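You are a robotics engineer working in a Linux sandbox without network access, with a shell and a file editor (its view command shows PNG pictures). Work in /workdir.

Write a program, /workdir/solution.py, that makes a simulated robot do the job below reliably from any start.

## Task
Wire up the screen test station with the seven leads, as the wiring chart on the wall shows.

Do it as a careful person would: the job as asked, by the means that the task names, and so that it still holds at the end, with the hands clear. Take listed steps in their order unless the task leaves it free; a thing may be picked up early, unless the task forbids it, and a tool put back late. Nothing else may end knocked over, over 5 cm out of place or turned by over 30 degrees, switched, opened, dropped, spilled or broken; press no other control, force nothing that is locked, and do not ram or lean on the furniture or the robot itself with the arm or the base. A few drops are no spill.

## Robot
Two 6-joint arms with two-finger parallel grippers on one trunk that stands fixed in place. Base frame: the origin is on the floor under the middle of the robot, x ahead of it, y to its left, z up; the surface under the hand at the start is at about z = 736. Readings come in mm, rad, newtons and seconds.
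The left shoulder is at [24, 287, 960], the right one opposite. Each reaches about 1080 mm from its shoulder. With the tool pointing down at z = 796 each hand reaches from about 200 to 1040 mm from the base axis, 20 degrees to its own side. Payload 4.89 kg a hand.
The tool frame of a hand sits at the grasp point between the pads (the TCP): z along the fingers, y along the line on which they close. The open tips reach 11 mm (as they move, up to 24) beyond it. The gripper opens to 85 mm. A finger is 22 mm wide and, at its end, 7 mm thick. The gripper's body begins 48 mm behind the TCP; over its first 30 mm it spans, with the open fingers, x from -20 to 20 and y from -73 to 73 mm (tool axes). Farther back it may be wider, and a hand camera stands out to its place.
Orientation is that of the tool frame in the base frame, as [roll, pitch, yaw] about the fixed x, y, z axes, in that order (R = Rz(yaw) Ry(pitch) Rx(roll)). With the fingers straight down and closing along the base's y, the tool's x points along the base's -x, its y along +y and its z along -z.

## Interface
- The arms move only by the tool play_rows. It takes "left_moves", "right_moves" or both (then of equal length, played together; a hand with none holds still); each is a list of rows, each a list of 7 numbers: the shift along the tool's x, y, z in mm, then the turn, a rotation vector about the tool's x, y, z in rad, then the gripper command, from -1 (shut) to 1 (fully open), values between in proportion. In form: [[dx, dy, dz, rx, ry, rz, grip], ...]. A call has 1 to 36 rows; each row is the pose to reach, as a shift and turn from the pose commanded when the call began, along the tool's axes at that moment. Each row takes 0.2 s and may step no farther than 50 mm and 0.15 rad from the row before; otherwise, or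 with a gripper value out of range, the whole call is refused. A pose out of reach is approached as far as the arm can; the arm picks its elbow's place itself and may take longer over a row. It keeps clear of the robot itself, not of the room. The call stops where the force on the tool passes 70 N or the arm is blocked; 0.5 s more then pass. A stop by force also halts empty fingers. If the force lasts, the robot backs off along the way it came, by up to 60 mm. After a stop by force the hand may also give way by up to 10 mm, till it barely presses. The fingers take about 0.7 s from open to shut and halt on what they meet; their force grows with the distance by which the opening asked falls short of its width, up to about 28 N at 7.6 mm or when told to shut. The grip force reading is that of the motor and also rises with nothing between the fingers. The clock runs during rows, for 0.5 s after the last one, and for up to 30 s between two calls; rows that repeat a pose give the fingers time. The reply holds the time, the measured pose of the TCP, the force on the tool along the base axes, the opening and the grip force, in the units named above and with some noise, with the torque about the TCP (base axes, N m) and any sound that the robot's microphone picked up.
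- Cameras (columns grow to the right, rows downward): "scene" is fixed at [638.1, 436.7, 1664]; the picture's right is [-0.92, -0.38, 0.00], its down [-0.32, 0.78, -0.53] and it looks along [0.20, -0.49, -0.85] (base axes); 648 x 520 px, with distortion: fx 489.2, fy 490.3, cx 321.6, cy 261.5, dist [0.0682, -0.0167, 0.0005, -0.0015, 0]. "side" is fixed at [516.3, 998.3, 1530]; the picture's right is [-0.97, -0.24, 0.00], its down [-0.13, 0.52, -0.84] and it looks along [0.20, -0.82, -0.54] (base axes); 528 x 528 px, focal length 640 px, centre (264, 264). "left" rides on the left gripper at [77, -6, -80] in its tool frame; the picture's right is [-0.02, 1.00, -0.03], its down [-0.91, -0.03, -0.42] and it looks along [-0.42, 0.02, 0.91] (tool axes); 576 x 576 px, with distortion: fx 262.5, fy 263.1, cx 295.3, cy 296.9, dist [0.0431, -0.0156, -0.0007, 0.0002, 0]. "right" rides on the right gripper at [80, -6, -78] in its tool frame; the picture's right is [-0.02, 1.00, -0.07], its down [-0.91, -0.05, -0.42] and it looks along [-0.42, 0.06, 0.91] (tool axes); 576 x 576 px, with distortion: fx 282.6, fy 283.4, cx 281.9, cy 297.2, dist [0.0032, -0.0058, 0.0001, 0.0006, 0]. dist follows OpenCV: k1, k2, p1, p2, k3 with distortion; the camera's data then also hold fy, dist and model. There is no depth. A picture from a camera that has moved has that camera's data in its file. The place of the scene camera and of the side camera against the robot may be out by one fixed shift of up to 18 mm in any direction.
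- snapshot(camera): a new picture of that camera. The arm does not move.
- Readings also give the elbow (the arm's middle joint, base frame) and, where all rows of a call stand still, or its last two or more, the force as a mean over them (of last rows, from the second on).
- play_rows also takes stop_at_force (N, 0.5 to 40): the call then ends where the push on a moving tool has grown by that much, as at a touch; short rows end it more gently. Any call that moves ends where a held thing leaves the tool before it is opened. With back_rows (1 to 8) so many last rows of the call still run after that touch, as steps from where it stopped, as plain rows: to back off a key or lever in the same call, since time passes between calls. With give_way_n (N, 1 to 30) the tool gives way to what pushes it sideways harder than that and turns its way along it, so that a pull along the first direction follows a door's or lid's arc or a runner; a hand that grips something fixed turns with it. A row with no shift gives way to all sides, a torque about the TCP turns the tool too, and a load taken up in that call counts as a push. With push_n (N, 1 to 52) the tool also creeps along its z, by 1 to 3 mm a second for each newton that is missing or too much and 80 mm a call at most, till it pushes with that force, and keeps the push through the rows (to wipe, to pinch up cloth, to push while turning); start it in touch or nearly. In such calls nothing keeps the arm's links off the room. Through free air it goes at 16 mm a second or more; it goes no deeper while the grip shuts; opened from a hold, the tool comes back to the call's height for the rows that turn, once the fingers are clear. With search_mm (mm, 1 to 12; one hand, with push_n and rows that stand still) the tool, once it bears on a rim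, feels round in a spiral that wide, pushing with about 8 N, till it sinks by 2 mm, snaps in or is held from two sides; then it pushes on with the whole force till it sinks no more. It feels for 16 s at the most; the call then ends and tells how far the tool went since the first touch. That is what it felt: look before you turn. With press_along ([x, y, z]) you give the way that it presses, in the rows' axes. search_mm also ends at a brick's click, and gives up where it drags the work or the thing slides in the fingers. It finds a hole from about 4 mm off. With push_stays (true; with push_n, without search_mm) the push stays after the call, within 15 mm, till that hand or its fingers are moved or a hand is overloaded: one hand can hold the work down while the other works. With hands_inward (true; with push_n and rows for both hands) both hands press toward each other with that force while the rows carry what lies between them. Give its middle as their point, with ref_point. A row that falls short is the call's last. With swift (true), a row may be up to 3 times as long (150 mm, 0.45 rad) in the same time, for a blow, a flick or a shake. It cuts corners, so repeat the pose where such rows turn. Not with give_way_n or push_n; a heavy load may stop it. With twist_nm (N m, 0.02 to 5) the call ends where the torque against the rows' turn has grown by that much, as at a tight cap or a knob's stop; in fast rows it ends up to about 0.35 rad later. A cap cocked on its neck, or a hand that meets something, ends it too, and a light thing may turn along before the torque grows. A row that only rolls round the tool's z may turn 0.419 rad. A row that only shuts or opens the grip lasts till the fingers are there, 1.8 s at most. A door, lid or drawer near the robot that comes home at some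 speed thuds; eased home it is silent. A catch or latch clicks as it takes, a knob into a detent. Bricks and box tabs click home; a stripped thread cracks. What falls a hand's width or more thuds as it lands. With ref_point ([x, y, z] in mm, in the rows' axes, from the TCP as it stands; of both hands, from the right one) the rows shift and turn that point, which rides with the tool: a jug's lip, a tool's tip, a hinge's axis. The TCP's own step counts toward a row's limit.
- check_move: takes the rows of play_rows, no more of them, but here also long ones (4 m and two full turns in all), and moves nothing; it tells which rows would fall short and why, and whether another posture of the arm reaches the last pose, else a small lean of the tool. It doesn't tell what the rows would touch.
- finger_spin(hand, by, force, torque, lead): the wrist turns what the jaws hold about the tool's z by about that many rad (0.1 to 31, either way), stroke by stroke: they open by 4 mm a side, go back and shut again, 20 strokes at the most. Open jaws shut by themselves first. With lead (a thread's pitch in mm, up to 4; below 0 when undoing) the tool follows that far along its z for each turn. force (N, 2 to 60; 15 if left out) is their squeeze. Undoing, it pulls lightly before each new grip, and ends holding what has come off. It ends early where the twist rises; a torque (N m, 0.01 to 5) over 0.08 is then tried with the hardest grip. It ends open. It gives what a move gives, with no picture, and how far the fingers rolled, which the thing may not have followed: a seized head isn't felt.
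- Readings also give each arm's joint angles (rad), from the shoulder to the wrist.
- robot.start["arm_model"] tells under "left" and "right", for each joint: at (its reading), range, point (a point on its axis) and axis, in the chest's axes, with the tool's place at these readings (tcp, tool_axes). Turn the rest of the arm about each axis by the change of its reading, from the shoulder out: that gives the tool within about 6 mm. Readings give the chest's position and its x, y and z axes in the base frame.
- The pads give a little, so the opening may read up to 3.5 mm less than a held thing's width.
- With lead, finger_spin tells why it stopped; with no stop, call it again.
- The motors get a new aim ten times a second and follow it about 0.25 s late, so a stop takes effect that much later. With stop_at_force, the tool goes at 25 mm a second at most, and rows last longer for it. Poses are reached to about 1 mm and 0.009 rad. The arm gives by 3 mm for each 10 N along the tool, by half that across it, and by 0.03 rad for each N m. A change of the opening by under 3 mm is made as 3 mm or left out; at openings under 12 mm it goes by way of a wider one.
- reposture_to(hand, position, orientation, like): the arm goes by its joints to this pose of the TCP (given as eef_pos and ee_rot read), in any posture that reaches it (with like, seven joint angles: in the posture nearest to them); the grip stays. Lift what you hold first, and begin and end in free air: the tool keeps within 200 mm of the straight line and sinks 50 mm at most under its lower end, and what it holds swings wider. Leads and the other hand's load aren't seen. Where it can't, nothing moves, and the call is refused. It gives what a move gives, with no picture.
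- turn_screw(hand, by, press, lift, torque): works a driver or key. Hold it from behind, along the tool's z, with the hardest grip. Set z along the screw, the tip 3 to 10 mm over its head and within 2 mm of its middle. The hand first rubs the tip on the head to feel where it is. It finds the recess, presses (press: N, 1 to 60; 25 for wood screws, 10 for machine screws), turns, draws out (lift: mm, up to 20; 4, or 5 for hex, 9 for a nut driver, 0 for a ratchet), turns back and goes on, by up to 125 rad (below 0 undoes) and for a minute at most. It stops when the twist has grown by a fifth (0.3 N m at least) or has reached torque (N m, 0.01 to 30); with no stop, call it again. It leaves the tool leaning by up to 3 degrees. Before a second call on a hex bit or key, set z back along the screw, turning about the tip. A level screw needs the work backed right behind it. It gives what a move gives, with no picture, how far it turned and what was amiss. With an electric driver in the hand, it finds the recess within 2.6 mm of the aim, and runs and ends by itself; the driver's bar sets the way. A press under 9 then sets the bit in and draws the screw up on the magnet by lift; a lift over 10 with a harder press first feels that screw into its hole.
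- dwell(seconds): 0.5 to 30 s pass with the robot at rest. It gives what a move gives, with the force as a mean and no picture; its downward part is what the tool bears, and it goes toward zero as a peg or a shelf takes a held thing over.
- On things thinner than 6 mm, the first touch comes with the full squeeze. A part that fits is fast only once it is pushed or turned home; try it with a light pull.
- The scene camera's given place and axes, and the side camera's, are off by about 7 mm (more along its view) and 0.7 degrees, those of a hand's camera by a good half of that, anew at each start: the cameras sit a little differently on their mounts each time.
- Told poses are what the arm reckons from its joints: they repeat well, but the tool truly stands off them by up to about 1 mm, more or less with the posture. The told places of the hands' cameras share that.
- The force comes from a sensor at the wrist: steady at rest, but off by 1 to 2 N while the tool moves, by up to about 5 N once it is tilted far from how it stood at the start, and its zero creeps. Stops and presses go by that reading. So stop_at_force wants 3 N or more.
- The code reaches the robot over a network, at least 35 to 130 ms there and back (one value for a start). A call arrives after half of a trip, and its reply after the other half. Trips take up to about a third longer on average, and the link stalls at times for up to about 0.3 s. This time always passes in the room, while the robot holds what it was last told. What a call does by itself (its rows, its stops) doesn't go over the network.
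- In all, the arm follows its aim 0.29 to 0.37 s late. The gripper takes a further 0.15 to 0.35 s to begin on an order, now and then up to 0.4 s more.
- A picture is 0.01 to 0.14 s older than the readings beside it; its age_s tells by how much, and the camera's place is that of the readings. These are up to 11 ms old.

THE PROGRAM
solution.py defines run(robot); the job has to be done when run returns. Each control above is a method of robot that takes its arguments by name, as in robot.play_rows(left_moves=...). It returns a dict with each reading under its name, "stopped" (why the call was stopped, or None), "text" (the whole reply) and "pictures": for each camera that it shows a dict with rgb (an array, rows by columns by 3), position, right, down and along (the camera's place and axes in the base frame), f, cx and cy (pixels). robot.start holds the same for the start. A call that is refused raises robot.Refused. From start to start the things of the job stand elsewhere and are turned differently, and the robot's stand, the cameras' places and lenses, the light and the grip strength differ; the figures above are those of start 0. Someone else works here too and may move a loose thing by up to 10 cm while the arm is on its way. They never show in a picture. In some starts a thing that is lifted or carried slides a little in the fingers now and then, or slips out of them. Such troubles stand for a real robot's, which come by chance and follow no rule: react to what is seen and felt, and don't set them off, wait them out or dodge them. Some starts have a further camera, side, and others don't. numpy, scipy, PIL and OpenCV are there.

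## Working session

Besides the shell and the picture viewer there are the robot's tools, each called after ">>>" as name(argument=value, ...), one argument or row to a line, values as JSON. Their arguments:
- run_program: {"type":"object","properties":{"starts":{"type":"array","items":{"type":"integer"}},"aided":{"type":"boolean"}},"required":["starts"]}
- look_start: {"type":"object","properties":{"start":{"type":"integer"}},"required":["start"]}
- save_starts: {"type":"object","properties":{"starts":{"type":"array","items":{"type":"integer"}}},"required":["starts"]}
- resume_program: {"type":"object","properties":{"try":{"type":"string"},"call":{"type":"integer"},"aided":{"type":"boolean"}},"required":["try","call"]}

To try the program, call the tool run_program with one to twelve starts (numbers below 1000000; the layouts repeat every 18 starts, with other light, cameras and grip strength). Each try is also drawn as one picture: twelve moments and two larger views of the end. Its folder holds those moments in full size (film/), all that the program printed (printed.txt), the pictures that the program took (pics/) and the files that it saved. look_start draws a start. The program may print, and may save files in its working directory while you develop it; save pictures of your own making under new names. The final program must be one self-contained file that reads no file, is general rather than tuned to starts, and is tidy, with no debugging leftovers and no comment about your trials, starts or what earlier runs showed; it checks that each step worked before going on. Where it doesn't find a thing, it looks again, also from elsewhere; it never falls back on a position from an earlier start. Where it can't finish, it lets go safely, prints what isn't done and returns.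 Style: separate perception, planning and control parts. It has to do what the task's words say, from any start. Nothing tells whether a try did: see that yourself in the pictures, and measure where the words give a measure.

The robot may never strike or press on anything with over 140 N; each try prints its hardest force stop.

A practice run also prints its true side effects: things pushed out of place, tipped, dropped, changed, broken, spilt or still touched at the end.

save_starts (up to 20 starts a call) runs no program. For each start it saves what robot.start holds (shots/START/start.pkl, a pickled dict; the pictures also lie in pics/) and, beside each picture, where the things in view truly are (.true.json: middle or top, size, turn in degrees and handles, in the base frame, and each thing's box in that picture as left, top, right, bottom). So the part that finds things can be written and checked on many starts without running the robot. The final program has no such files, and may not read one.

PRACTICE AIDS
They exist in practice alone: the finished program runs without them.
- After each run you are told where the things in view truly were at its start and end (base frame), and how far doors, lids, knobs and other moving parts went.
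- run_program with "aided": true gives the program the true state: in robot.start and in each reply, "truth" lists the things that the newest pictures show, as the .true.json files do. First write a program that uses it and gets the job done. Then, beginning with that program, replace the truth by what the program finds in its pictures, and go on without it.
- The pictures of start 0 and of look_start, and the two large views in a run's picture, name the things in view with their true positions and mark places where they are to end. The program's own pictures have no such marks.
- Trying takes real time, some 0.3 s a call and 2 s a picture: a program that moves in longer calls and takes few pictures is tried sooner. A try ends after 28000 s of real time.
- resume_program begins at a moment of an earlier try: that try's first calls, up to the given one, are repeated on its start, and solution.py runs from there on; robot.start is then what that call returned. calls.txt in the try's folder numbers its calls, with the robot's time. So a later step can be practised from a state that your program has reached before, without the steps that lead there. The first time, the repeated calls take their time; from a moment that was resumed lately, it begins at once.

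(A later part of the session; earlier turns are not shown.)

```bash
cd /workdir && cat src/30_leads.py src/35_station.py
```

```text
# --------------------------------------------------------------------------------------
# Perception: plugs and cords
# --------------------------------------------------------------------------------------

BODY_LENGTH = 27.0
RELIEF_LENGTH = 10.0
# Width and height of each plug's body, and the length of its metal tip.
PLUG_SIZES = {"red": (11.6, 11.6, 9.0), "yellow": (15.6, 9.6, 8.5),
              "green": (11.6, 11.6, 13.0), "blue": (19.3, 10.6, 8.5)}


@dataclass(eq=False)
class Plug:
    """A plug's pose: the middle of its body, and axes whose x points to its tip."""
    colour: str
    centre: np.ndarray
    axes: np.ndarray
    scale: float = 1.0
    quality: float = 0.0

    @property
    def size(self):
        return self.scale * np.array(PLUG_SIZES[self.colour])

    @property
    def is_round(self):
        return self.size[0] == self.size[1]

    @property
    def angles(self):
        """Yaw, pitch and roll, as frame() takes them; a plug is the same either way up."""
        yaw, dip, roll = Rotation.from_matrix(self.axes).as_euler("ZYX", degrees=True)
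        return np.array([yaw, -dip, 0.0 if self.is_round else wrap(2 * roll) / 2])

    def along(self, distance):
        return self.centre + self.scale * distance * self.axes[:, 0]

    @property
    def tip(self):
        return self.along(BODY_LENGTH / 2 + PLUG_SIZES[self.colour][2])

    @property
    def tail(self):
        return self.along(-BODY_LENGTH / 2 - RELIEF_LENGTH)

    def solids(self):
        """The corner points of the body and of the strain relief, both convex."""
        turns = np.radians(np.arange(11.25, 360, 22.5))
        circle = np.column_stack([np.zeros_like(turns), np.cos(turns), np.sin(turns)])
        width, height, _ = PLUG_SIZES[self.colour]
        radius, end = (width / 2 if self.is_round else 1.5), BODY_LENGTH / 2
        flats = np.sign(circle) * [0, width / 2 - radius, height / 2 - radius]
        bevel = 0.4 if self.is_round else 0.9
        body = [flats + circle * (radius - inset) + [side * (end - bevel + inset), 0, 0]
                for side in (-1, 1) for inset in (0, bevel)]
        relief = [circle * 3.8 - [end - 1, 0, 0], circle * 2.5 - [end + RELIEF_LENGTH, 0, 0]]
        return [self.centre + self.scale * np.vstack(rings) @ self.axes.T for rings in (body, relief)]

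    def marks(self):
        """Points spread through the body and along the strain relief."""
        width, height, _ = PLUG_SIZES[self.colour]
        points = [*itertools.product(span(12, 4), width * span(0.44, 0.22), (-0.35 * height, 0.35 * height)),
                  *itertools.product(np.arange(-28, -15, 3), span(1.7, 1.7), [0])]
        return self.centre + self.scale * np.array(points) @ self.axes.T

    def outline_distance(self, view, pixels):
        return np.minimum(*(hull_distance(view.project(solid), pixels) for solid in self.solids()))

    def carried(self, origin, axes):
        """This plug, given in the frame (origin, axes), as seen from outside that frame."""
        return replace(self, centre=origin + axes @ self.centre, axes=axes @ self.axes)

    def seen_from(self, origin, axes):
        """This plug in the frame (origin, axes)."""
        return self.carried(-axes.T @ origin, axes.T)


def fit_plug(guess, views, slack, blurs=(4.0, 2.0, 0.0)):
    """Match a plug's outline to its colour in the views.

    slack tells how far the guess may be out: along and about its own axes, and in scale.
    """
    slack = np.array(slack, float)

    def moved(change):
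        change = change * slack
        turn = Rotation.from_rotvec(change[3:6] * [not guess.is_round, 1, 1], degrees=True).as_matrix()
        return replace(guess, centre=guess.centre + guess.axes @ change[:3], axes=guess.axes @ turn,
                       scale=guess.scale + change[6])

    def rim_pixels(plug, view, blur):
        corners = view.project(np.vstack(plug.solids()))
        low = np.clip(corners.min(axis=0) - 12, 0, view.value.shape[::-1]).astype(int)
        high = np.clip(corners.max(axis=0) + 12, 0, view.value.shape[::-1]).astype(int)
        pixels = np.mgrid[low[0]:high[0], low[1]:high[1]].reshape(2, -1).T
        pixels = pixels[np.abs(plug.outline_distance(view, pixels)) < 2.5 + 2 * blur][::1 + int(blur)]
        at = pixels[:, 1], pixels[:, 0]
        own = view.masks[plug.colour]
        hidden = cv2.dilate(view.coloured - own, np.ones((3, 3)))[at]
        seen = cv2.GaussianBlur(own, (0, 0), blur / 2) if blur else own
        return view, pixels, seen[at], ramp(hidden, 0.6, 0.2) * ramp(view.value[at], 0.03, 0.15) * view.clear[at]

    def mismatch(plug, rims, blur):
        return np.concatenate([
            weight * (ramp(plug.outline_distance(view, pixels), 1.1 + blur, -1.1 - blur) - seen)
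            for view, pixels, seen, weight in rims])

    change = np.zeros(7)
    for blur in blurs:
        rims = [rim_pixels(moved(change), view, blur) for view in views]
        change = optimize.least_squares(lambda trial: np.append(mismatch(moved(trial), rims, blur), trial),
                                        change, method="lm", ftol=1e-4, x_scale=1.0, max_nfev=120).x
    plug = moved(change)
    rims = [rim_pixels(plug, view, 0.0) for view in views]
    wrong = np.sum(np.abs(mismatch(plug, rims, 0.0)) > 0.5)
    return replace(plug, quality=1.0 - 2.0 * (wrong + 1) / (sum(rim[3].sum() for rim in rims) + 2))


def coverage(plug, views):
    """The share of a plug's body that shows its colour; what hides it counts in part."""
    points = plug.centre + 0.75 * (plug.solids()[0][None] - plug.centre)
    own, coloured, clear = np.hstack([[view.sample(image, points)[0] for image in
                                       (view.masks[plug.colour], view.coloured, view.clear)] for view in views])
    return np.mean(np.maximum((own + coloured) / 2, 0.75 * (1 - clear)))


@functools.cache
def plug_templates(colour, yaw):
    """Where, seen from above, a plug's colour must be and where it must not be; 1 mm cells."""
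    cells = lattice(np.zeros(3), [1, 0, 0], span(32), [0, 1, 0], span(32)) @ frame(yaw)
    along, across, half, end = cells[..., 0], np.abs(cells[..., 1]), PLUG_SIZES[colour][0] / 2, BODY_LENGTH / 2
    regions = ((np.abs(along) < end - 0.5) & (across < half - 0.3),
               (np.abs(along + end + 8) < 7) & (across < 2.2),
               (np.abs(along - end - 6) < 3.5) & (across < half),
               (np.abs(along + end + 7) < 4) & (across > 4.8) & (across < max(half, 7.5)),
               (np.abs(along) < end) & (np.abs(across - half - 3) < 1.5))
    body, tail, front, shoulders, sides = (region / np.float32(region.sum()) for region in regions)
    return 0.8 * body + 0.2 * tail, 0.5 * front + 0.2 * shoulders + 0.3 * sides


def spot_plugs(view, points, colours, seated):
    """Loose plugs that a view shows on a level plane of points, 1 mm apart along base x and y."""
    free = np.ones_like(view.value)
    for solid in (solid for plug in seated for solid in replace(plug, scale=1.15).solids()):
        view.blank(free, solid)
    coloured, *layers = cv2.split(view.sample(
        np.dstack([view.coloured] + [view.masks[colour] * free for colour in colours]), points))
    yaws, found = np.arange(-180, 180, 7.5), []
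    for colour, own in zip(colours, layers):
        thick = cv2.distanceTransform((own > 0.5).astype(np.uint8), cv2.DIST_L2, 5) > 3.7
        patches, _ = ndimage.label(cv2.dilate(thick.astype(np.uint8), np.ones((15, 15))))
        maybe, own = np.pad(0.4 * own + 0.6 * coloured, 32), np.pad(own, 32)
        for rows, columns in ndimage.find_objects(patches):
            window = np.s_[rows.start:rows.stop + 64, columns.start:columns.stop + 64]
            scores = []
            for inside, outside in (plug_templates(colour, yaw) for yaw in yaws):
                covered, shown, spilt = (cv2.matchTemplate(image[window], template, cv2.TM_CCORR)
                                         for image, template in ((maybe, inside), (own, inside), (own, outside)))
                scores.append(np.minimum(covered, 1.6 * shown) - spilt)
            best, turn = np.max(scores, axis=0), np.argmax(scores, axis=0)
            for at in map(tuple, np.argwhere((best > 0.5) & (best == ndimage.maximum_filter(best, 9)))):
                found.append(Plug(colour, points[rows, columns][at].copy(), frame(yaws[turn[at]]),
                                  quality=float(best[at])))
    return found


def distinct(plugs):
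    """The plugs, best first, without those that repeat a better one."""
    kept = []
    for plug in sorted(plugs, key=lambda plug: -plug.quality):
        if not any(other.colour == plug.colour
                   and np.all(np.abs((plug.centre - other.centre) @ other.axes) < [22, 0.75 * other.size[0], 9])
                   for other in kept):
            kept.append(plug)
    return kept


def find_drift(marks, heading, lengthwise, colour, view):
    """How a thing with these points on it has been pushed over the table: across its heading, and
    by at most lengthwise along it. Returns (origin, axes): its point p now lies at origin + axes @ p."""
    evidence, middle = view.clear * (view.masks[colour] + view.coloured - 1), marks.mean(axis=0)
    along, across, _ = frame(heading).T
    shifts, turns = lattice(np.zeros(3), along, span(lengthwise), across, span(24)).reshape(-1, 3), span(30, 5)
    scores = [view.sample(evidence, middle + (marks - middle) @ frame(turn).T + shifts[:, None]).mean(axis=1)
              - np.linalg.norm(shifts, axis=1) / 100 - abs(turn) / 300 for turn in turns]
    turn, shift = np.unravel_index(np.argmax(scores), np.shape(scores))
    return middle + shifts[shift] - frame(turns[turn]) @ middle, frame(turns[turn])


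def cord_courses(plug, shown, dips=(0.0,)):
    """Yields the likeliest courses of a plug's cord and their costs, 4 mm longer each time.

    shown(points) tells how much places look like the cord; dips are the bends up and down to try.
    """
    bends = np.array(list(itertools.product(np.arange(-24, 25, 8.0), dips)))
    courses, headings, costs = plug.tail[None, None], plug.angles[None, :2] * [1, -1] + [180, 0], np.zeros(1)
    while True:
        headings = headings[:, None] + bends
        yaws, pitches = np.moveaxis(np.radians(headings), -1, 0)
        ends = courses[:, -1:] + 4.0 * np.dstack([np.cos(yaws) * np.cos(pitches), np.sin(yaws) * np.cos(pitches),
                                                  np.sin(pitches)])
        costs = (costs[:, None] + np.sum((bends / 40) ** 2, axis=1) + 3 * (1 - shown(ends))).ravel()
        headings, ends, order = headings.reshape(-1, 2), ends.reshape(-1, 3), np.argsort(costs)
        states = np.rint(np.column_stack([ends / 2, headings / 16])) @ [1e12, 1e9, 1e6, 1e3, 1]
        keep = order[np.sort(np.unique(states[order], return_index=True)[1])[:250 * len(dips)]]
        courses = np.concatenate([courses[keep // len(bends)], ends[keep, None]], axis=1)
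        headings, costs = headings[keep], costs[keep]
        yield courses, costs


def cord_links(plug, plugs, views):
    """For each of the plugs, how badly a cord on the table leads to it from this one; 0 to 1."""
    images = [0.3 * view.masks[plug.colour] + 0.7 * view.coloured for view in views]
    tails, least = np.array([other.tail for other in plugs]), np.ones(len(plugs))

    def shown(points):
        return np.max([view.sample(image, points) for view, image in zip(views, images)], axis=0)

    for courses, costs in itertools.islice(cord_courses(plug, shown), 50, 130):
        misses = np.linalg.norm(courses[:, -1:] - tails, axis=-1)
        least = np.minimum(least, (costs[:, None] + 3 * misses).min(axis=0) / 150)
    return least


def trace_cord(plug, views, table, count):
    """So many points along a plug's cord in space, from close views, and how well each is seen."""
    disc = cv2.getStructuringElement(cv2.MORPH_ELLIPSE, (11, 11))
    thin = [cv2.morphologyEx(view.masks[plug.colour], cv2.MORPH_TOPHAT, disc) for view in views]
    images = [cv2.GaussianBlur(view.clear * (own + 1.5 * view.coloured - 1.5), (0, 0), 1.0)
              for view, own in zip(views, thin)]

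    def shown(points):
        return (np.mean([view.sample(image, points) for view, image in zip(views, images)], axis=0)
                - ramp(points[..., 2], table + 2, table - 2) - (points[..., 2] - table) / 500)

    courses, _ = next(itertools.islice(cord_courses(plug, shown, (-8.0, 0.0, 8.0)), count - 2, None))
    return courses[0], shown(courses[:1])[0]


# --------------------------------------------------------------------------------------
# Perception: the station and what lies before it
# --------------------------------------------------------------------------------------

SOCKET_HEIGHT = 38.8
DEVICE_HEIGHT = 82.0


@dataclass(eq=False)
class Socket:
    device: str
    index: int
    lead: tuple
    filled: bool = False
    clicked: bool = False
    home_gap: float = None
    presses: int = 0

    def __str__(self):
        return f"{self.lead[0]} lead {self.lead[1]} in the {self.device}"


@dataclass(eq=False)
class End:
    """A loose end of a lead: where its plug was last known to be, and how it has fared."""
    lead: tuple
    plug: Plug
    seen: bool = False
    overlaid: bool = False
    tries: int = 0
    hardship: float = 0.0
    failed_holds: list = field(default_factory=list)
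    bad_places: list = field(default_factory=list)


class Station:
    """The row of devices. panels and table hold what each hand has measured for itself.

    Its own frame lies on the table under the generator's middle socket, x into the devices.
    """

    def __init__(self, panels):
        generator = panels["left"]["pattern generator"]
        self.panels, self.scale = panels, generator.scale
        self.yaw, self.axes = generator.yaw, frame(generator.yaw)
        self.origin = generator.middle - SOCKET_HEIGHT * UP
        self.table = dict.fromkeys(HANDS, self.origin[2])
        self.sockets = [Socket(device, *entry) for device, row in CHART.items() for entry in enumerate(row)]
        self.left_end, self.right_end = self.lane(self.sockets[0]), self.lane(self.sockets[-1])

    def point(self, ahead, left, up=0.0):
        return self.origin + self.axes @ [ahead, left, up]

    def local(self, points):
        return (points - self.origin) @ self.axes

    def hands(self, socket):
        return [hand for hand in HANDS if socket.device in self.panels[hand]]

    def seat(self, socket, hand=None):
        """The pose of a plug that is home in the socket."""
        panel = self.panels[hand or self.hands(socket)[0]][socket.device]
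        axes = frame(panel.yaw)
        return Plug(socket.lead[0], panel.point(socket.index) - self.scale * BODY_LENGTH / 2 * axes[:, 0],
                    axes, self.scale)

    def lane(self, socket):
        """How far to the left a socket lies."""
        return self.local(self.seat(socket).centre)[1]

    def sockets_of(self, lead):
        return [socket for socket in self.sockets if socket.lead == lead]

    def seated(self, but=None):
        return [self.seat(socket) for socket in self.sockets if socket.filled and socket is not but]

    def obstacles(self, but=None):
        """Points on the devices' fronts and tops, and on the plugs in all sockets but the one named."""
        row = self.axes[:, 1], np.arange(self.right_end - 45, self.left_end + 50, 6.0)
        front = lattice(self.origin, *row, UP, np.arange(DEVICE_HEIGHT, 0, -8.0))
        top = lattice(self.point(0, 0, DEVICE_HEIGHT + 10), *row, self.axes[:, 0], np.arange(20, 140, 15.0))
        plugs = [lattice(plug.centre, plug.axes[:, 0], np.arange(-13.5, 14, 5), plug.axes[:, 1],
                         plug.size[0] * span(0.5, 0.5)) for plug in self.seated(but)]
        tails = [plug.along(-distance) for plug in self.seated(but) for distance in (18, 23)]
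        return np.vstack([part.reshape(-1, 3) for part in (front, top, *plugs, *tails)])


def seat_gap(views, seat):
    """How far a plug stands out from its seat; infinite if it is not there."""
    views = sorted(views, key=lambda view: np.linalg.norm(view.position - seat.centre))[:2]
    plug = fit_plug(seat, views, [6, 1.5, 0.3, 1, 3, 10, 1e-3], (2.0, 0.0))
    gap = (seat.along(BODY_LENGTH / 2) - plug.along(BODY_LENGTH / 2)) @ seat.axes[:, 0]
    return gap if gap > -5 and coverage(plug, views) > 0.6 else np.inf


def measure_stuck_plug(seat, views):
    """The pose of a plug that sticks in its socket, part of the way in and maybe askew."""
    guesses = [replace(seat, centre=seat.along(BODY_LENGTH / 2) - (BODY_LENGTH / 2 + 4) * axes[:, 0], axes=axes)
               for axes in (seat.axes @ frame(yaw, pitch) for pitch in (0, 10, 20) for yaw in (0, -10, 10))]
    return fit_plug(max(guesses, key=lambda guess: coverage(guess, views)), views, [3, 1.5, 1.5, 1e-3, 6, 6, 1e-3],
                    (2.0, 0.0))


def find_loose_plugs(views, station, colours):
    """The plugs that lie before the station, as if they lay flat on the table; best first."""
    found = []
    for view in views:
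        points = lattice([*view.position[:2], station.origin[2] + 7], [1, 0, 0], np.arange(-70, 290.0),
                         [0, 1, 0], span(290))
        for plug in spot_plugs(view, points, colours, station.seated()):
            ahead, left, _ = station.local(plug.centre)
            if ahead < 25 and station.right_end - 260 < left < station.left_end + 230:
                slant = np.linalg.norm((plug.centre - view.position)[:2])
                found.append(replace(plug, quality=plug.quality - slant / 5000))
    return distinct(found)


def name_ends(plugs, views, station):
    """Pair the plugs by their cords, and give each lead to the nearest sockets of its colour."""
    ends = [End(socket.lead, station.seat(socket)) for socket in station.sockets]
    for colour in COLOURS:
        own = [end for end in ends if end.lead[0] == colour]
        found = [plug for plug in plugs if plug.colour == colour][:len(own)]
        links = np.array([cord_links(plug, found, views) for plug in found])
        print(colour, [(station.local(p.centre)[:2], round(p.quality, 2)) for p in found], (100 * links).astype(int).tolist())  #D

        def cost(choice):
            way = sum(np.linalg.norm(end.plug.centre - plug.centre) for end, plug in zip(choice, found))
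            return way / 1000 + sum(min(links[i, j], links[j, i]) - 0.7
                                    for i, j in itertools.combinations(range(len(found)), 2)
                                    if choice[i].lead == choice[j].lead)

        for end, plug in zip(min(itertools.permutations(own, len(found)), key=cost), found):
            for other in own:
                if other.lead == end.lead and not other.seen:
                    other.plug = plug
            end.seen = True
    return ends


def track_ends(ends, plugs):
    """Match newly found plugs to the ends, so that as few as possible have moved."""
    for colour in COLOURS:
        own = [end for end in ends if end.lead[0] == colour]
        found = [plug for plug in plugs if plug.colour == colour]
        costs = [[np.log1p(np.linalg.norm((plug.centre - end.plug.centre)[:2]) / 15) - 10 * plug.quality
                  - 0.1 * end.seen for plug in found] for end in own]
        pairs = dict(zip(*optimize.linear_sum_assignment(np.reshape(costs, (len(own), len(found))))))
        for at, end in enumerate(own):
            end.seen = at in pairs
            if end.seen:
                end.plug = found[pairs[at]]


def measure_plug(rough, views, station):
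    """A plug's full pose from close views, the last from above; None if it is not there."""
    points = lattice(rough.centre, [1, 0, 0], span(70), [0, 1, 0], span(70))
    spotted = [(plug.quality - np.linalg.norm(plug.centre - rough.centre) / 60 + 0.2 * (view is views[-1]), plug, view)
               for view in views for plug in distinct(spot_plugs(view, points, [rough.colour], station.seated()))
               if np.linalg.norm(plug.centre - rough.centre) < 45]
    if not spotted:
        return None
    _, plug, view = max(spotted, key=lambda entry: entry[0])
    sight, fits = view.position - plug.centre, []
    for roll in (0,) if plug.is_round else (0, -35, 35, -75, 75):
        guesses = [replace(plug, centre=plug.centre + sight * rise / sight[2], axes=plug.axes @ frame(0, pitch, roll),
                           scale=station.scale, quality=-(rise + abs(pitch)) / 2000)
                   for rise in np.arange(-1.5, 48, 3) for pitch in (0, -20, 20, -40, 40)]
        guess = max(guesses, key=lambda guess: coverage(guess, views) + guess.quality)
        fits.append(fit_plug(guess, views, [3, 3, 3, 15, 10, 10, 0.002], (2.0, 0.0)))
        if fits[0].quality > 0.85 and station.local(fits[0].centre)[2] < 7.5:
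            break
    print("guess", views.index(view), [(round(station.local(f.centre)[2], 1), round(f.angles[2]), round(f.quality, 2)) for f in fits])  #D
    return max(fits, key=lambda fit: fit.quality + 0.01 * (fit is fits[0]))


def settle_plug(plug, views, table):
    """Refine a plug's pose, and lay it on the table if it lies flat as far as the views tell."""
    plug = fit_plug(plug, views, [3, 3, 3, 15, 10, 10, 0.002], (0.0,))
    yaw, pitch, roll = plug.angles
    lying = table + plug.size[1] / 2
    print("settle", plug.colour, "dz %.2f" % (plug.centre[2] - lying), plug.angles, round(plug.scale, 3), round(plug.quality, 2))  #D
    if abs(pitch) > 3.5 or abs(roll) > 15 or plug.centre[2] > lying + 1.2:
        return plug
    flat = replace(plug, centre=np.append(plug.centre[:2], lying), axes=frame(yaw))
    return fit_plug(flat, views, [3, 3, 1e-3, 1e-3, 1e-3, 10, 1e-3], (0.0,))


def table_map(views, station):
    """Places on the table before the sockets, and how far each lies from anything on or over the table,
    and from what lies on it."""
    cell = 2.0
    points = lattice(station.point(0, 0, 3), station.axes[:, 0], np.arange(-460, -20, cell),
                     station.axes[:, 1], np.arange(station.right_end - 100, station.left_end + 60, cell))
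    busy = np.max([view.sample(view.busy * view.clear, points) for view in views], axis=0) > 0.5
    bare = np.max([view.sample((1 - view.busy) * view.clear, points) for view in views], axis=0) > 0.8
    return points, *(cell * cv2.distanceTransform(np.uint8(np.pad(free[1:-1, 1:-1], 1)), cv2.DIST_L2, 5)
                     for free in (~busy, ~busy | bare))


def plug_in_hand(held, view, position, axes):
    """Where the hand's own camera sees a held plug, in the tool's frame."""
    seen = fit_plug(held.carried(position, axes), [view], [4, 1, 0.05, 0.05, 0.05, 2, 1e-3])
    return seen.seen_from(position, axes)


def cord_on_tip(plug, view):
    """Whether the hand's own camera sees a cord lie across the front of a plug that is held before a panel."""
    alongs = np.arange(6, 25.0)
    points = lattice(plug.centre + plug.size[1] / 2 * UP, plug.axes[:, 0], alongs, plug.axes[:, 1], span(4))
    own, coloured, chroma = (view.sample(image, points) for image in (view.masks[plug.colour], view.coloured, view.chroma))
    cord = (coloured - own * (alongs < 19)[:, None] > 0.5) & (chroma > 0.15)
    if cord.sum() > 3: print("! cord on tip", cord.sum())  #D
    return cord.sum() > 15
```

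```bash
cd /workdir && cat src/40_planning.py
```

```text
# --------------------------------------------------------------------------------------
# Planning
# --------------------------------------------------------------------------------------

LEAN = 12.0             # forward lean of the fingers, which keeps the hand off the devices
MOST_LEAN = 24.0        # of the fingers against a plug, beyond which the camera would meet the cords
TURN_LIMIT = 115.0      # how far the wrist turns the tool from straight ahead
TRAVEL_HEIGHT = 135.0   # of the TCP over the table, clear of the devices
CARRY_HEIGHT = 62.0     # of a held plug over the table, clear of the plugs that are in
CORD_SLACK = 320.0      # how far a lead's ends may be apart without a pull
LOOP_DEPTH = 228.0      # how far from the devices a plugged lead hangs
WALL_ROOM = 70.0        # how far the wrist may pass the last socket toward the side wall


@dataclass
class Hold:
    """A place to pinch, so far from a plug's middle toward its tip. marks are points on what is pinched."""
    along: float
    point: np.ndarray
    heading: float
    width: float
    top: float
    marks: np.ndarray
    firm: bool = False
    roll: float = 0.0

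    @property
    def on_cord(self):
        return self.along < -BODY_LENGTH / 2


@dataclass
class Grasp:
    """A pose of the tool around a plug or its cord. Only a firm one serves to plug in.

    With an entry (a shift in the tool's axes) the fingers come down there, shut, and push
    the cords that hang over the plug aside before they open.
    """
    position: np.ndarray
    axes: np.ndarray
    opening: float
    hold: Hold = None
    firm: bool = False
    cost: float = 0.0
    entry: np.ndarray = None

    def carried(self, origin, axes):
        """This grasp, moved along with its thing."""
        return replace(self, position=origin + axes @ self.position, axes=axes @ self.axes,
                       hold=replace(self.hold, marks=origin + self.hold.marks @ axes.T))


def panel_poses(hand, outer, inner):
    """Camera places and tool axes that show the sockets between two points from all sides."""
    side = side_of(hand)
    for share, yaw, pitch, roll in ((0.85, 0, 35, 0), (0.7, -40, 35, 0), (0.6, -30, 20, 30), (0.5, 0, 10, 0),
                                    (0.5, 0, 42, 0), (0.4, 30, 20, -30), (0.4, 45, 35, 0), (0.3, 15, 30, 25),
                                    (0.3, -15, 30, -25), (0.1, 0, 35, 0)):
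        axes = tool_frame(side * yaw, pitch, side * roll)
        yield outer + share * (inner - outer) + 10 * UP - axes @ [-86.0, 0.0, 175.0], axes


def survey_poses(station, hand, round_):
    """Poses that overlook a hand's half of the table, other ones in each round; the last is its rest."""
    back, shift, height, lean = ((200, 0, 290, 5), (150, 60, 260, 0), (260, -50, 220, 20))[round_ % 3]
    places = [(back, 110 + shift, height, lean), (back, 330 + shift, height, lean), (480, 260, 380, 5)]
    return [(station.point(-back, side_of(hand) * left, height), tool_frame(station.yaw, lean))
            for back, left, height, lean in places]


def close_poses(station, hand, plug):
    """Poses that show a plug from both sides and then from above."""
    ahead, left, _ = station.local(plug.centre)
    return [(station.point(ahead - back, max(left + side_of(hand) * aside, station.right_end - WALL_ROOM), 195),
             tool_frame(station.yaw, 5)) for back, aside in ((115, -140), (115, 140), (35, 0))]


def tool_pose(held, plug):
    """The tool's pose that brings a held plug to where plug is."""
    axes = plug.axes @ held.axes.T
    return plug.centre - axes @ held.centre, axes


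def stretch(hand, plug):
    """The arm's overreach when it holds a plug there."""
    return overreach(hand, plug.centre + 20 * UP, tool_frame(plug.angles[0], LEAN))


def hindrance(station, ends, plug):
    """How much the lead with these ends, dragged to its sockets and plugged in, hinders taking a loose plug."""
    lanes = [station.lane(socket) for socket in station.sockets_of(ends[0].lead)]
    ahead, left, _ = station.local(plug.centre)
    turns = np.linspace(0, np.pi, 90)
    distance = np.hypot(ahead + LOOP_DEPTH * np.sin(turns),
                        left - np.mean(lanes) - np.ptp(lanes) / 2 * np.cos(turns)).min()
    lanes += [station.local(end.plug.centre)[1] for end in ends]
    crossed = min(lanes) < left < max(lanes) and ahead > -LOOP_DEPTH
    return (max(ramp(distance, 45, 10), 0.4 * crossed) * (1 + ramp(ahead, -130, -180))
            + ramp(distance, 65, 35) * ramp(ahead, -90, -55))


def first_lead(station, ends):
    """The lead to work on: one that is half in, else the first in the order that buries plugs least.
    A lead that keeps failing waits for the others."""
    leads = {end.lead: [other for other in ends if other.lead == end.lead] for end in ends if end.seen}
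    ranks = {lead: (sum(end.tries for end in own) // 6, len(own), -sum(end.seen for end in own))
             for lead, own in leads.items()}
    due = [lead for lead in leads if ranks[lead] == min(ranks.values())]
    waiting = [end for lead in due for end in leads[lead]]
    harm = np.array([[hindrance(station, leads[lead], end.plug) for end in waiting] for lead in due])
    places = np.array(list(itertools.permutations(range(len(due)))))
    earlier = places[:, :, None] < places[:, None, [due.index(end.lead) for end in waiting]]
    place = places[np.sum((earlier * harm).sum(axis=1) ** 1.5, axis=1).argmin()]
    print("order", [due[k][0][0] + due[k][1][0] for k in np.argsort(place)], [(due[i][0][0] + e.lead[0][0] + e.lead[1][0], round(harm[i, j], 1)) for i in range(len(due)) for j, e in enumerate(waiting) if place[i] < place[due.index(e.lead)] and harm[i, j] > 0.45])  #D
    return due[place.argmin()]


def next_step(station, ends):
    """The end to take next and its socket, such that a lead's two plugs need not pass each other."""
    lead = first_lead(station, ends)
    own, sockets = [end for end in ends if end.lead == lead and end.seen], station.sockets_of(lead)

    def cost(step):
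        end, socket = step
        total, side = 70.0 * end.tries + 30.0 * end.hardship, 1 if socket is sockets[0] else -1
        for mate in (mate for mate in own if mate is not end):
            across = end.plug.axes[:, 1] + mate.plug.axes[:, 1] + station.axes[:, 1]
            crossed = side * (end.plug.centre - mate.plug.centre) @ across < 0
            ahead, left, _ = station.local(mate.plug.centre)
            total += 400 * crossed - np.clip(side * (station.lane(socket) - left), 0, 150) + 0.3 * ahead
        return total

    return min(((end, socket) for end in own for socket in sockets if not socket.filled), key=cost)


def best_hand(station, plug, socket):
    """The hand that best reaches a plug, and its socket too if it can."""
    def cost(hand):
        if hand not in station.hands(socket):
            return 1000 * (stretch(hand, plug) > 0) + 500 + stretch(hand, plug)
        worst = max(stretch(hand, plug), stretch(hand, station.seat(socket, hand)))
        return 1000 * (stretch(hand, plug) > 0) + 500 * (worst > 0) + worst

    return min(HANDS, key=cost)


def hand_hits(points, position, axes, opening):
    """Whether the hand or its camera meets any of the points on its way down to this pose."""
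    x, y, z = ((points - position) @ axes).T
    rise = fingertip_reach(opening) - z
    depth = np.interp(rise, [36, 42, 88, 100], [12.5, 22, 22, 42])
    width = opening / 2 + np.interp(rise, [16, 22, 36, 42, 52, 92], [9, 15, 17, 26, 40, 66])
    camera = (x > 0) & (x < 118) & (np.abs(y) < 35) & (z < -55)
    return np.any(camera | (rise > -2) & (np.abs(x) < depth) & (np.abs(y) < width))


def lowest_fingertip(axes, opening):
    """How far the lowest corner of the fingers lies below the TCP."""
    return np.abs(axes[2]) @ [11.0, opening / 2 + 7.0, fingertip_reach(opening)]


def holds(plug, views, table):
    """The places where a plug or its cord may be pinched."""
    yaw, pitch, roll = plug.angles
    level = -35 < pitch < 15 and abs(yaw) < TURN_LIMIT and plug.quality > 0.6
    body = plug.solids()[0]
    places = [(along, 0.0) for along in (-3, -6.5, -10, 5, 13)]
    if level and 15 < abs(roll) < 45:
        places += [(along, np.sign(roll) * min(0.6 * abs(roll), 25)) for along in (-6.5, -10)]
    for along, tilt in places:
        yield Hold(along, plug.along(along), yaw, np.ptp(body @ frame(yaw, 0, tilt)[:, 1]), body[:, 2].max(),
                   plug.marks(), level and along < 0 and (abs(roll) <= 15 or tilt != 0), tilt)
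    course, seen = trace_cord(plug, views, table, 36)
    for at in range(1, 30, 2):
        near, far = (slice(max(at - count, 0), at + count + 1) for count in (3, 6))
        way = course[near][0] - course[near][-1]
        heading = np.degrees(np.arctan2(way[1], way[0]))
        if seen[near].mean() > 0.2:
            yield Hold(-BODY_LENGTH / 2 - RELIEF_LENGTH - 4 * at, course[at], heading, 8.0, course[near, 2].max() + 3,
                       np.vstack([course[far] + aside * frame(heading)[:, 1] for aside in (-1.5, 0, 1.5)]))


def clutter(views, plug, fingertips, axes):
    """What takes up the fingers' plane over their tips: each cell's rise and its place across the
    fingers, and whether anything but the plug's body is there, and anything of another colour."""
    rises, xs, ys = np.arange(-2, 50, 2.0), span(11, 2.2), span(48)
    points = np.vstack([lattice(fingertips - rise * axes[:, 2], axes[:, 0], xs, axes[:, 1], ys) for rise in rises])
    seen = []
    for view in views:
        elsewhere = np.ones_like(view.value)
        view.blank(elsewhere, replace(plug, scale=1.1 * plug.scale).solids()[0])
        free = np.dstack([view.busy, view.coloured - view.masks[plug.colour]]) < 0.5 * view.clear[..., None]
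        seen.append(view.sample(np.dstack([free, elsewhere]), points) > 0.5)
    empty, not_foreign, off_body = np.moveaxis(np.any(seen, axis=0).reshape(len(rises), len(xs), len(ys), 3), -1, 0)
    return rises, ys, off_body & ~empty | ~not_foreign, ~not_foreign


def is_overlaid(plug, views):
    """Whether a cord lies over a plug's tip or just before it."""
    points = np.vstack([lattice(plug.centre + rise * UP, plug.axes[:, 0], np.arange(21, 36.0), frame(plug.angles[0])[:, 1],
                                span(plug.size[0] / 2)) for rise in np.arange(6, 36, 2.0)])
    return np.sum(np.min([view.sample(view.coloured, points) for view in views], axis=0) > 0.5) > 40


def ways_down(cells, width, top):
    """Yields (opening, entry, cost) for the ways to get the fingers round a thing of that width,
    whose top they clear by that rise."""
    rises, ys, anything, foreign = cells
    beside, low, high = np.abs(ys) - width / 2, rises < max(top - 6, 1), rises > top - 2

    def blocked(levels, under, between):
        return (anything[levels].any(axis=0)[:, under].sum() + foreign[levels].any(axis=0)[:, between].sum()) * 0.73

    parting = min((blocked(high, (np.abs(ys - aside) < 10) & (beside > 1), np.abs(ys - aside) < 10)
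                   + 0.8 + abs(abs(aside) - 20) / 30, aside) for aside in np.arange(-38, 39, 2.0))
    for spare in (3.5, 2.2):
        under, tight = (beside > spare - 0.3) & (beside < spare + 8), (3.5 - spare) / 2
        for levels, entry, cost in ((rises > -3, None, 0.0), (low, np.array([0, parting[1], -top]), parting[0])):
            yield width + 2 * spare, entry, (cost + tight + blocked(levels, under, [])
                                             + blocked(levels, [], beside < 2) / 3)


def approaches(plug, hold):
    """Tool axes to take a hold with, best first: (axes, whether the grasp is firm, cost)."""
    yaw = hold.heading if abs(hold.heading) < TURN_LIMIT else wrap(hold.heading + 180)
    pitch = plug.angles[1]
    if hold.roll:
        for lean in (6, 14, 22):
            yield frame(yaw, pitch, hold.roll) @ tool_frame(0, max(lean, min(-pitch, MOST_LEAN))), True, 1 + lean / 8
        return
    yield tool_frame(yaw, np.clip(0, LEAN + pitch, MOST_LEAN + pitch) if hold.firm else 4.0), hold.firm, 0.0
    yield tool_frame(yaw, MOST_LEAN), hold.firm and not plug.is_round and pitch > -5, 1.5
    for roll in (22, -22):
        yield tool_frame(yaw, LEAN, roll), False, 3.5 + 20 * hold.on_cord


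def plan_grasp(plug, views, station, hand, failed_holds, others):
    """The best grasp whose fingers come down beside the plug on nothing else, or None."""
    obstacles, overlaid, on_edge, grasps = station.obstacles(), is_overlaid(plug, views), abs(plug.angles[2]) > 45, []
    tips = np.reshape([other.along(along) + side * (other.size[0] / 2 - 3) * other.axes[:, 1]
                       for other in others for along in (16, 21) for side in (-1, 1)], (-1, 3))
    for hold in holds(plug, views, station.table[hand]):
        reach, floor = fingertip_reach(hold.width), station.table[hand] + (-0.4 if hold.roll else 0.6)
        for axes, firm, cost in approaches(plug, hold):
            headroom = hold.point[2] - floor - lowest_fingertip(axes, hold.width + 7)
            position = hold.point + min(headroom / -axes[2, 2], 7.0 + 4 * hold.on_cord - reach) * axes[:, 2]
            if (overreach(hand, position, axes) > 12 or hand_hits(obstacles, position, axes, hold.width + 7)
                    or station.local(position - 242 * axes[:, 2])[1] < station.right_end - WALL_ROOM - 15):
                continue
            cost += 6 * (not firm) + 4 * failed_holds.count(hold.along)
            cost += 1 - hold.along / 40 + 2 * on_edge if hold.on_cord else abs(hold.along + 3) / 8
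            cells = clutter(views, plug, position + reach * axes[:, 2], axes)
            top = (hold.top + 1.3 - position[2] + lowest_fingertip(axes, hold.width)) / -axes[2, 2]
            for opening, entry, way in ways_down(cells, hold.width, top):
                if entry is None or abs(axes[2, 1]) < 0.1 and not hand_hits(obstacles, position + axes @ entry, axes, 0):
                    way += 6 * hand_hits(tips, position, axes, opening) + 1.5 * (overlaid and entry is None)
                    grasps.append(Grasp(position, axes, opening, hold, firm, cost + way, entry))
            break
    print("grasps", overlaid, " ".join("%d:%s" % (h, "/".join("%.1f" % min([g.cost for g in grasps if g.hold.along == h and (g.entry is None) == e] or [99]) for e in (True, False))) for h in dict.fromkeys(g.hold.along for g in grasps)))  #D
    return min(grasps, key=lambda grasp: grasp.cost, default=None)


def grasp_behind(plug):
    """The grasp on the strain relief of a plug in its socket, from which the fingers push on its body."""
    yaw, pitch, _ = plug.angles
    axes = tool_frame(yaw, max(pitch, 0) + 2)
    return Grasp(plug.along(-BODY_LENGTH / 2 - 13.5) + (11 - fingertip_reach(0)) * axes[:, 2], axes, plug.size[0] + 8)


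def plan_put_down(station, views, hand, held, start, end, anchor, socket):
    """The tool's pose that lays an end's plug, now held at start, on a clear spot on the way to its socket,
    turned toward the devices. anchor is the lead's other end."""
    points, room, floor_room = table_map(views, station)
    axes = tool_pose(held, start)[1]
    yaw, _, roll = start.angles
    tool_yaw = np.degrees(np.arctan2(-axes[0, 1], axes[1, 1]))
    turn = np.clip(tool_yaw + np.clip(yaw, -25, 25) - yaw, -TURN_LIMIT, TURN_LIMIT) - tool_yaw
    tip_over = 0.0 if start.is_round or abs(roll) < 20 else -40.0 * np.sign(roll)
    if abs(roll) > 55 and end.tries % 3 == 0:
        tip_over = -tip_over
    axes = frame(yaw + turn, 0, tip_over) @ frame(-yaw) @ tool_frame(tool_yaw, 8.0)
    positions = points - axes @ held.centre
    positions[..., 2] = station.table[hand] + lowest_fingertip(axes, held.size[0] + 7) + 1.5

    def distance(place):
        return np.linalg.norm((points - place)[..., :2], axis=-1)

    ahead, left, _ = np.moveaxis(station.local(points), -1, 0)
    cost = (4 * np.maximum(24 - room, 0) + 5 * np.maximum(28 - floor_room, 0)
            + 5 * np.maximum(distance(anchor) - CORD_SLACK, 0) + 2 * np.maximum(60 - distance(anchor), 0)
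            + 50 * np.maximum(overreach(hand, positions, axes), 0)
            + sum(70 * ramp(distance(place), 50, 20) for place in end.bad_places)
            + 0.6 * distance(start.centre) + 3 * np.maximum(ahead + 90, 0) + 0.5 * np.maximum(-110 - ahead, 0)
            + 5 * np.maximum(station.local(positions)[..., 0] + 80, 0)
            + (0.3 if hand in station.hands(socket) else 1.0) * np.abs(left - station.lane(socket)))
    print("park", station.local(points.reshape(-1, 3)[cost.argmin()]), room.ravel()[cost.argmin()], floor_room.ravel()[cost.argmin()], round(turn), tip_over)  #D
    return positions.reshape(-1, 3)[cost.argmin()], axes
```

```bash
cd /workdir && cat src/50_control.py
```

```text
# --------------------------------------------------------------------------------------
# Control
# --------------------------------------------------------------------------------------

PINCH_FORCE = 19.0      # N; the push that a plug takes without sliding in the fingers
PRESS_FORCE = 50.0      # N; the hardest push on a plug's back


class Arm:
    """One arm with its gripper and camera. readings is shared by both arms."""

    def __init__(self, robot, hand, readings):
        self.robot, self.hand, self.readings = robot, hand, readings
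        self.opening = 85.0
        self.mount = np.zeros(6)
        self.clicks = 0
        self.eye = self.axes.T @ (self.look().position - self.position)

    @property
    def position(self):
        return np.array(self.readings[self.hand + "_eef_pos"], float)

    @property
    def axes(self):
        return Rotation.from_euler("xyz", self.readings[self.hand + "_ee_rot"]).as_matrix()

    @property
    def force(self):
        return np.array(self.readings[self.hand + "_contact_force"], float)

    @property
    def width(self):
        return float(self.readings[self.hand + "_grip_width"])

    @property
    def holding(self):
        return self.opening == 0.0 and self.width > 1.5

    def look(self):
        picture = self.robot.snapshot(camera=self.hand)["pictures"][self.hand]
        return View(picture, self.mount, gripper_parts(self.position, self.axes, self.width))

    def play(self, steps, **options):
        """Play (shift, turn) steps in the tool's axes; returns why they stopped, or None."""
        grip = float(np.clip(self.opening / 42.5 - 1.0, -1.0, 1.0))
        rows = [[*map(float, shift), *map(float, turn), grip] for shift, turn in steps]
        reply = self.robot.play_rows(**{self.hand + "_moves": rows}, **options)
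        self.readings.update(reply)
        self.clicks += any(sound in str(reply.get("heard")) for sound in ("snap", "click"))
        if reply["stopped"] or "heard" in reply["text"]: print("   >>", reply["stopped"], self.force, reply.get("heard"))  #D
        return reply["stopped"]

    def follow(self, poses, stride=40.0, rest=1, **options):
        """Go through (position, axes) poses in straight lines, then rest for some rows."""
        origin, axes = self.position, self.axes
        path, here, turned = [], origin, axes
        for there, target in poses:
            turn = Rotation.from_matrix(turned.T @ target).as_rotvec()
            count = int(max(np.linalg.norm(there - here) / stride, np.linalg.norm(turn) / 0.12)) + 1
            path += [(here + share * (there - here), turned @ Rotation.from_rotvec(share * turn).as_matrix())
                     for share in np.arange(1, count + 1) / count]
            here, turned = there, target
        path += path[-1:] * rest
        for first in range(0, len(path), 36):
            part = path[first:first + 36]
            stopped = self.play([(axes.T @ (place - origin), Rotation.from_matrix(axes.T @ turned).as_rotvec())
                                 for place, turned in part], **options)
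            if stopped:
                return stopped
            origin, axes = part[-1]
        return None

    def move(self, position, axes, **options):
        return self.follow([(np.asarray(position, float), axes)], **options)

    def shift(self, offset, **options):
        return self.move(self.position + offset, self.axes, **options)

    def grip(self, opening):
        self.opening = opening
        return self.play([(np.zeros(3), np.zeros(3))] * 2)

    def rise(self, height, **options):
        """Draw the tool back along the fingers till the TCP is at least that high."""
        fingers = self.axes[:, 2]
        return self.shift(fingers * max(height - self.position[2], 0.0) / fingers[2], **options)

    def look_from(self, eye, axes):
        """A picture with the tool in these axes and the camera as near to eye as the arm reaches."""
        position = eye - axes @ self.eye
        outward = from_shoulder(self.hand, position, axes) * [1, 1, 0]
        self.move(position - max(overreach(self.hand, position, axes), 0) * outward / np.linalg.norm(outward), axes)
        return self.look()


def feel_table(arm, spot):
    """The table's height at a clear spot, by a light touch; None if it is not felt."""
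    arm.opening = 20.0
    axes, over = tool_frame(), spot + (fingertip_reach(arm.opening) + 4) * UP
    arm.move(over + 40 * UP, axes)
    height = None
    if not arm.move(over, axes, stride=5, stop_at_force=5):
        idle = arm.force
        for _ in range(8):
            arm.shift(-1.5 * UP)
            print("   touch", (arm.position[2] - lowest_fingertip(arm.axes, arm.width) - spot[2]).round(2), arm.force - idle)  #D
            if (arm.force - idle)[2] > 2.5:
                height = arm.position[2] - lowest_fingertip(arm.axes, arm.width)
                break
    arm.rise(spot[2] + TRAVEL_HEIGHT)
    return height


def hover(arm, grasp):
    """Bring the fingers over the place where they are to go down."""
    arm.opening, target = grasp.opening, grasp.position
    if grasp.entry is not None:
        arm.opening, target = 0.0, target + grasp.entry[1] * grasp.axes[:, 1]
    arm.follow([(target - back * grasp.axes[:, 2], grasp.axes) for back in (110, 56)], stride=30)


def part_cords(arm, grasp):
    """Come down at the entry, sweep aside what hangs over the thing to take, and open; False if that is stopped."""
    way = [(grasp.position + grasp.axes @ (grasp.entry * [1, share, 1]), grasp.axes) for share in (1, 1, 1, 0)]
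    if arm.follow(way, stride=5, stop_at_force=5):
        print("! parting stopped", arm.axes.T @ (arm.position - grasp.position), grasp.entry)  #D
        return False
    arm.grip(grasp.opening)
    print("parted", grasp.entry, arm.force)  #D
    return True


def close_on(arm, grasp):
    """Go down around a plug or its cord and pinch it; returns whether something is held."""
    arm.move(grasp.position, grasp.axes, stride=5, stop_at_force=5)
    print("down", arm.axes.T @ (arm.position - grasp.position), arm.force, "opening %.1f/%.1f" % (arm.width, grasp.opening))  #D
    if np.linalg.norm(grasp.position - arm.position) < 4.5:
        arm.grip(0.0)
    return arm.holding


def ease_off(arm):
    """Give way to whatever pulls on the hand."""
    for _ in range(4):
        if np.linalg.norm(arm.force) > 3:
            arm.shift(6 * arm.force / np.linalg.norm(arm.force), stop_at_force=5)


def carry(arm, poses):
    """Move a held lead gently, and ease off where it snags; returns whether it arrived."""
    if not arm.follow(poses, stride=15, stop_at_force=7):
        return arm.holding
    print("! carry stopped", arm.readings["stopped"][11:70], arm.force, arm.width)  #D
    ease_off(arm)
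    return False


def let_go(arm, obstacles, height):
    """Open, so widely that no springy cord stays in the fingers, and rise; shake off a cord that catches."""
    def open_to(widest):
        least = max(arm.width + 8 * arm.holding, 13.0)
        arm.grip(next((opening for opening in np.arange(widest, least, -4)
                       if not hand_hits(obstacles, arm.position, arm.axes, opening)), least))

    open_to(max(arm.width + 12, 26.0))
    for opening in (13.0, 45.0, 13.0, 60.0, 13.0):
        if not arm.rise(max(height - 45, arm.position[2] + 20), stride=15, stop_at_force=5):
            break
        print("! caught", arm.force, arm.position)  #D
        pull = arm.force * [1, 1, 0]
        ease_off(arm)
        arm.grip(13.0)
        open_to(opening)
        arm.shift(20 * pull / max(np.linalg.norm(pull), 1.0), stop_at_force=4)
    open_to(60.0)
    arm.rise(height, stride=15, stop_at_force=5)


def relax(arm, idle):
    """Take the load off a plug that is held in its socket; idle is the force reading without load."""
    for _ in range(7):
        load = arm.force - idle
        if np.linalg.norm(load) > 3.5:
            arm.shift(load * min(0.2, 6 / np.linalg.norm(load)), rest=0)


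def push_in(arm, held, seat):
    """Push a pinched plug along its socket till it clicks or the pinch takes no more; feel for the
    opening if it meets the rim. Returns whether the plug has gone in, if only part of the way."""
    idle, clicks, searches, extra = arm.force, arm.clicks, 2, 2
    for _ in range(50):
        error = seat.axes.T @ (seat.tip - held.carried(arm.position, arm.axes).tip)
        push, *sideways = seat.axes.T @ (idle - arm.force)
        clicked = arm.clicks > clicks
        inside = clicked or error[0] < held.size[2] - 2.5
        print("   push", -error, seat.axes.T @ (arm.force - idle), arm.width, clicked)  #D
        extra -= clicked
        if push > 11 and searches and not inside:
            searches -= 1
            arm.play([(np.zeros(3), np.zeros(3))] * 5, push_n=16, search_mm=5,
                     press_along=[float(part) for part in arm.axes.T @ seat.axes[:, 0]])
            print("searched", held.colour, [l for l in arm.readings["text"].splitlines() if "first touch" in l])  #D
        elif extra < 0 or push > PINCH_FORCE or error[0] < -1.5 or not arm.holding:
            break
        else:
            steer = -0.1 * beyond(sideways, 3.0)
            if error[0] > held.size[2] + 1.5 and push < 2:
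                steer = 0.6 * error[1:]
            arm.shift(seat.axes @ [1.5 if push < 14 else 1.0, *steer], rest=0)
    relax(arm, idle)
    print("   rest", seat.axes.T @ (held.carried(arm.position, arm.axes).tip - seat.tip), seat.axes.T @ (arm.force - idle))  #D
    if arm.clicks == clicks: print("! no click", held.colour, error, round(push))  #D
    return inside


def press_home(arm, plug, seat):
    """Straighten a plug that sticks in its socket, held just behind its body, and push on its back till it
    clicks. The hand is kept on the socket's axis, and rocks the plug if it jams."""
    held, idle, clicks = plug.seen_from(arm.position, arm.axes), arm.force, arm.clicks
    home, axes = tool_pose(held, seat)
    arm.move(home + (plug.tip - seat.tip) @ seat.axes[:, 0] * seat.axes[:, 0], axes, stride=2, stop_at_force=12)
    aims = [(0, 0), (0, 1.5), (0, -1.5), (1.5, 0), (-1.5, 0), (0, 3), (0, -3)]
    for _ in range(45):
        error, push = seat.axes.T @ (home - arm.position), (idle - arm.force) @ seat.axes[:, 0]
        print("   push", -error, seat.axes.T @ (arm.force - idle), arm.width, arm.clicks > clicks)  #D
        if push > PRESS_FORCE:
            del aims[0]
        if arm.clicks > clicks or not aims or error[0] < -8 or not arm.holding:
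            break
        arm.shift(seat.axes @ [1.5 * (push <= PRESS_FORCE), *0.8 * (error[1:] + aims[0])], rest=0)
    relax(arm, idle)
    print("   rest", seat.axes.T @ (arm.position - home), seat.axes.T @ (arm.force - idle))  #D
    print("! pressed", arm.clicks > clicks, -error, round(push), arm.width)  #D
```

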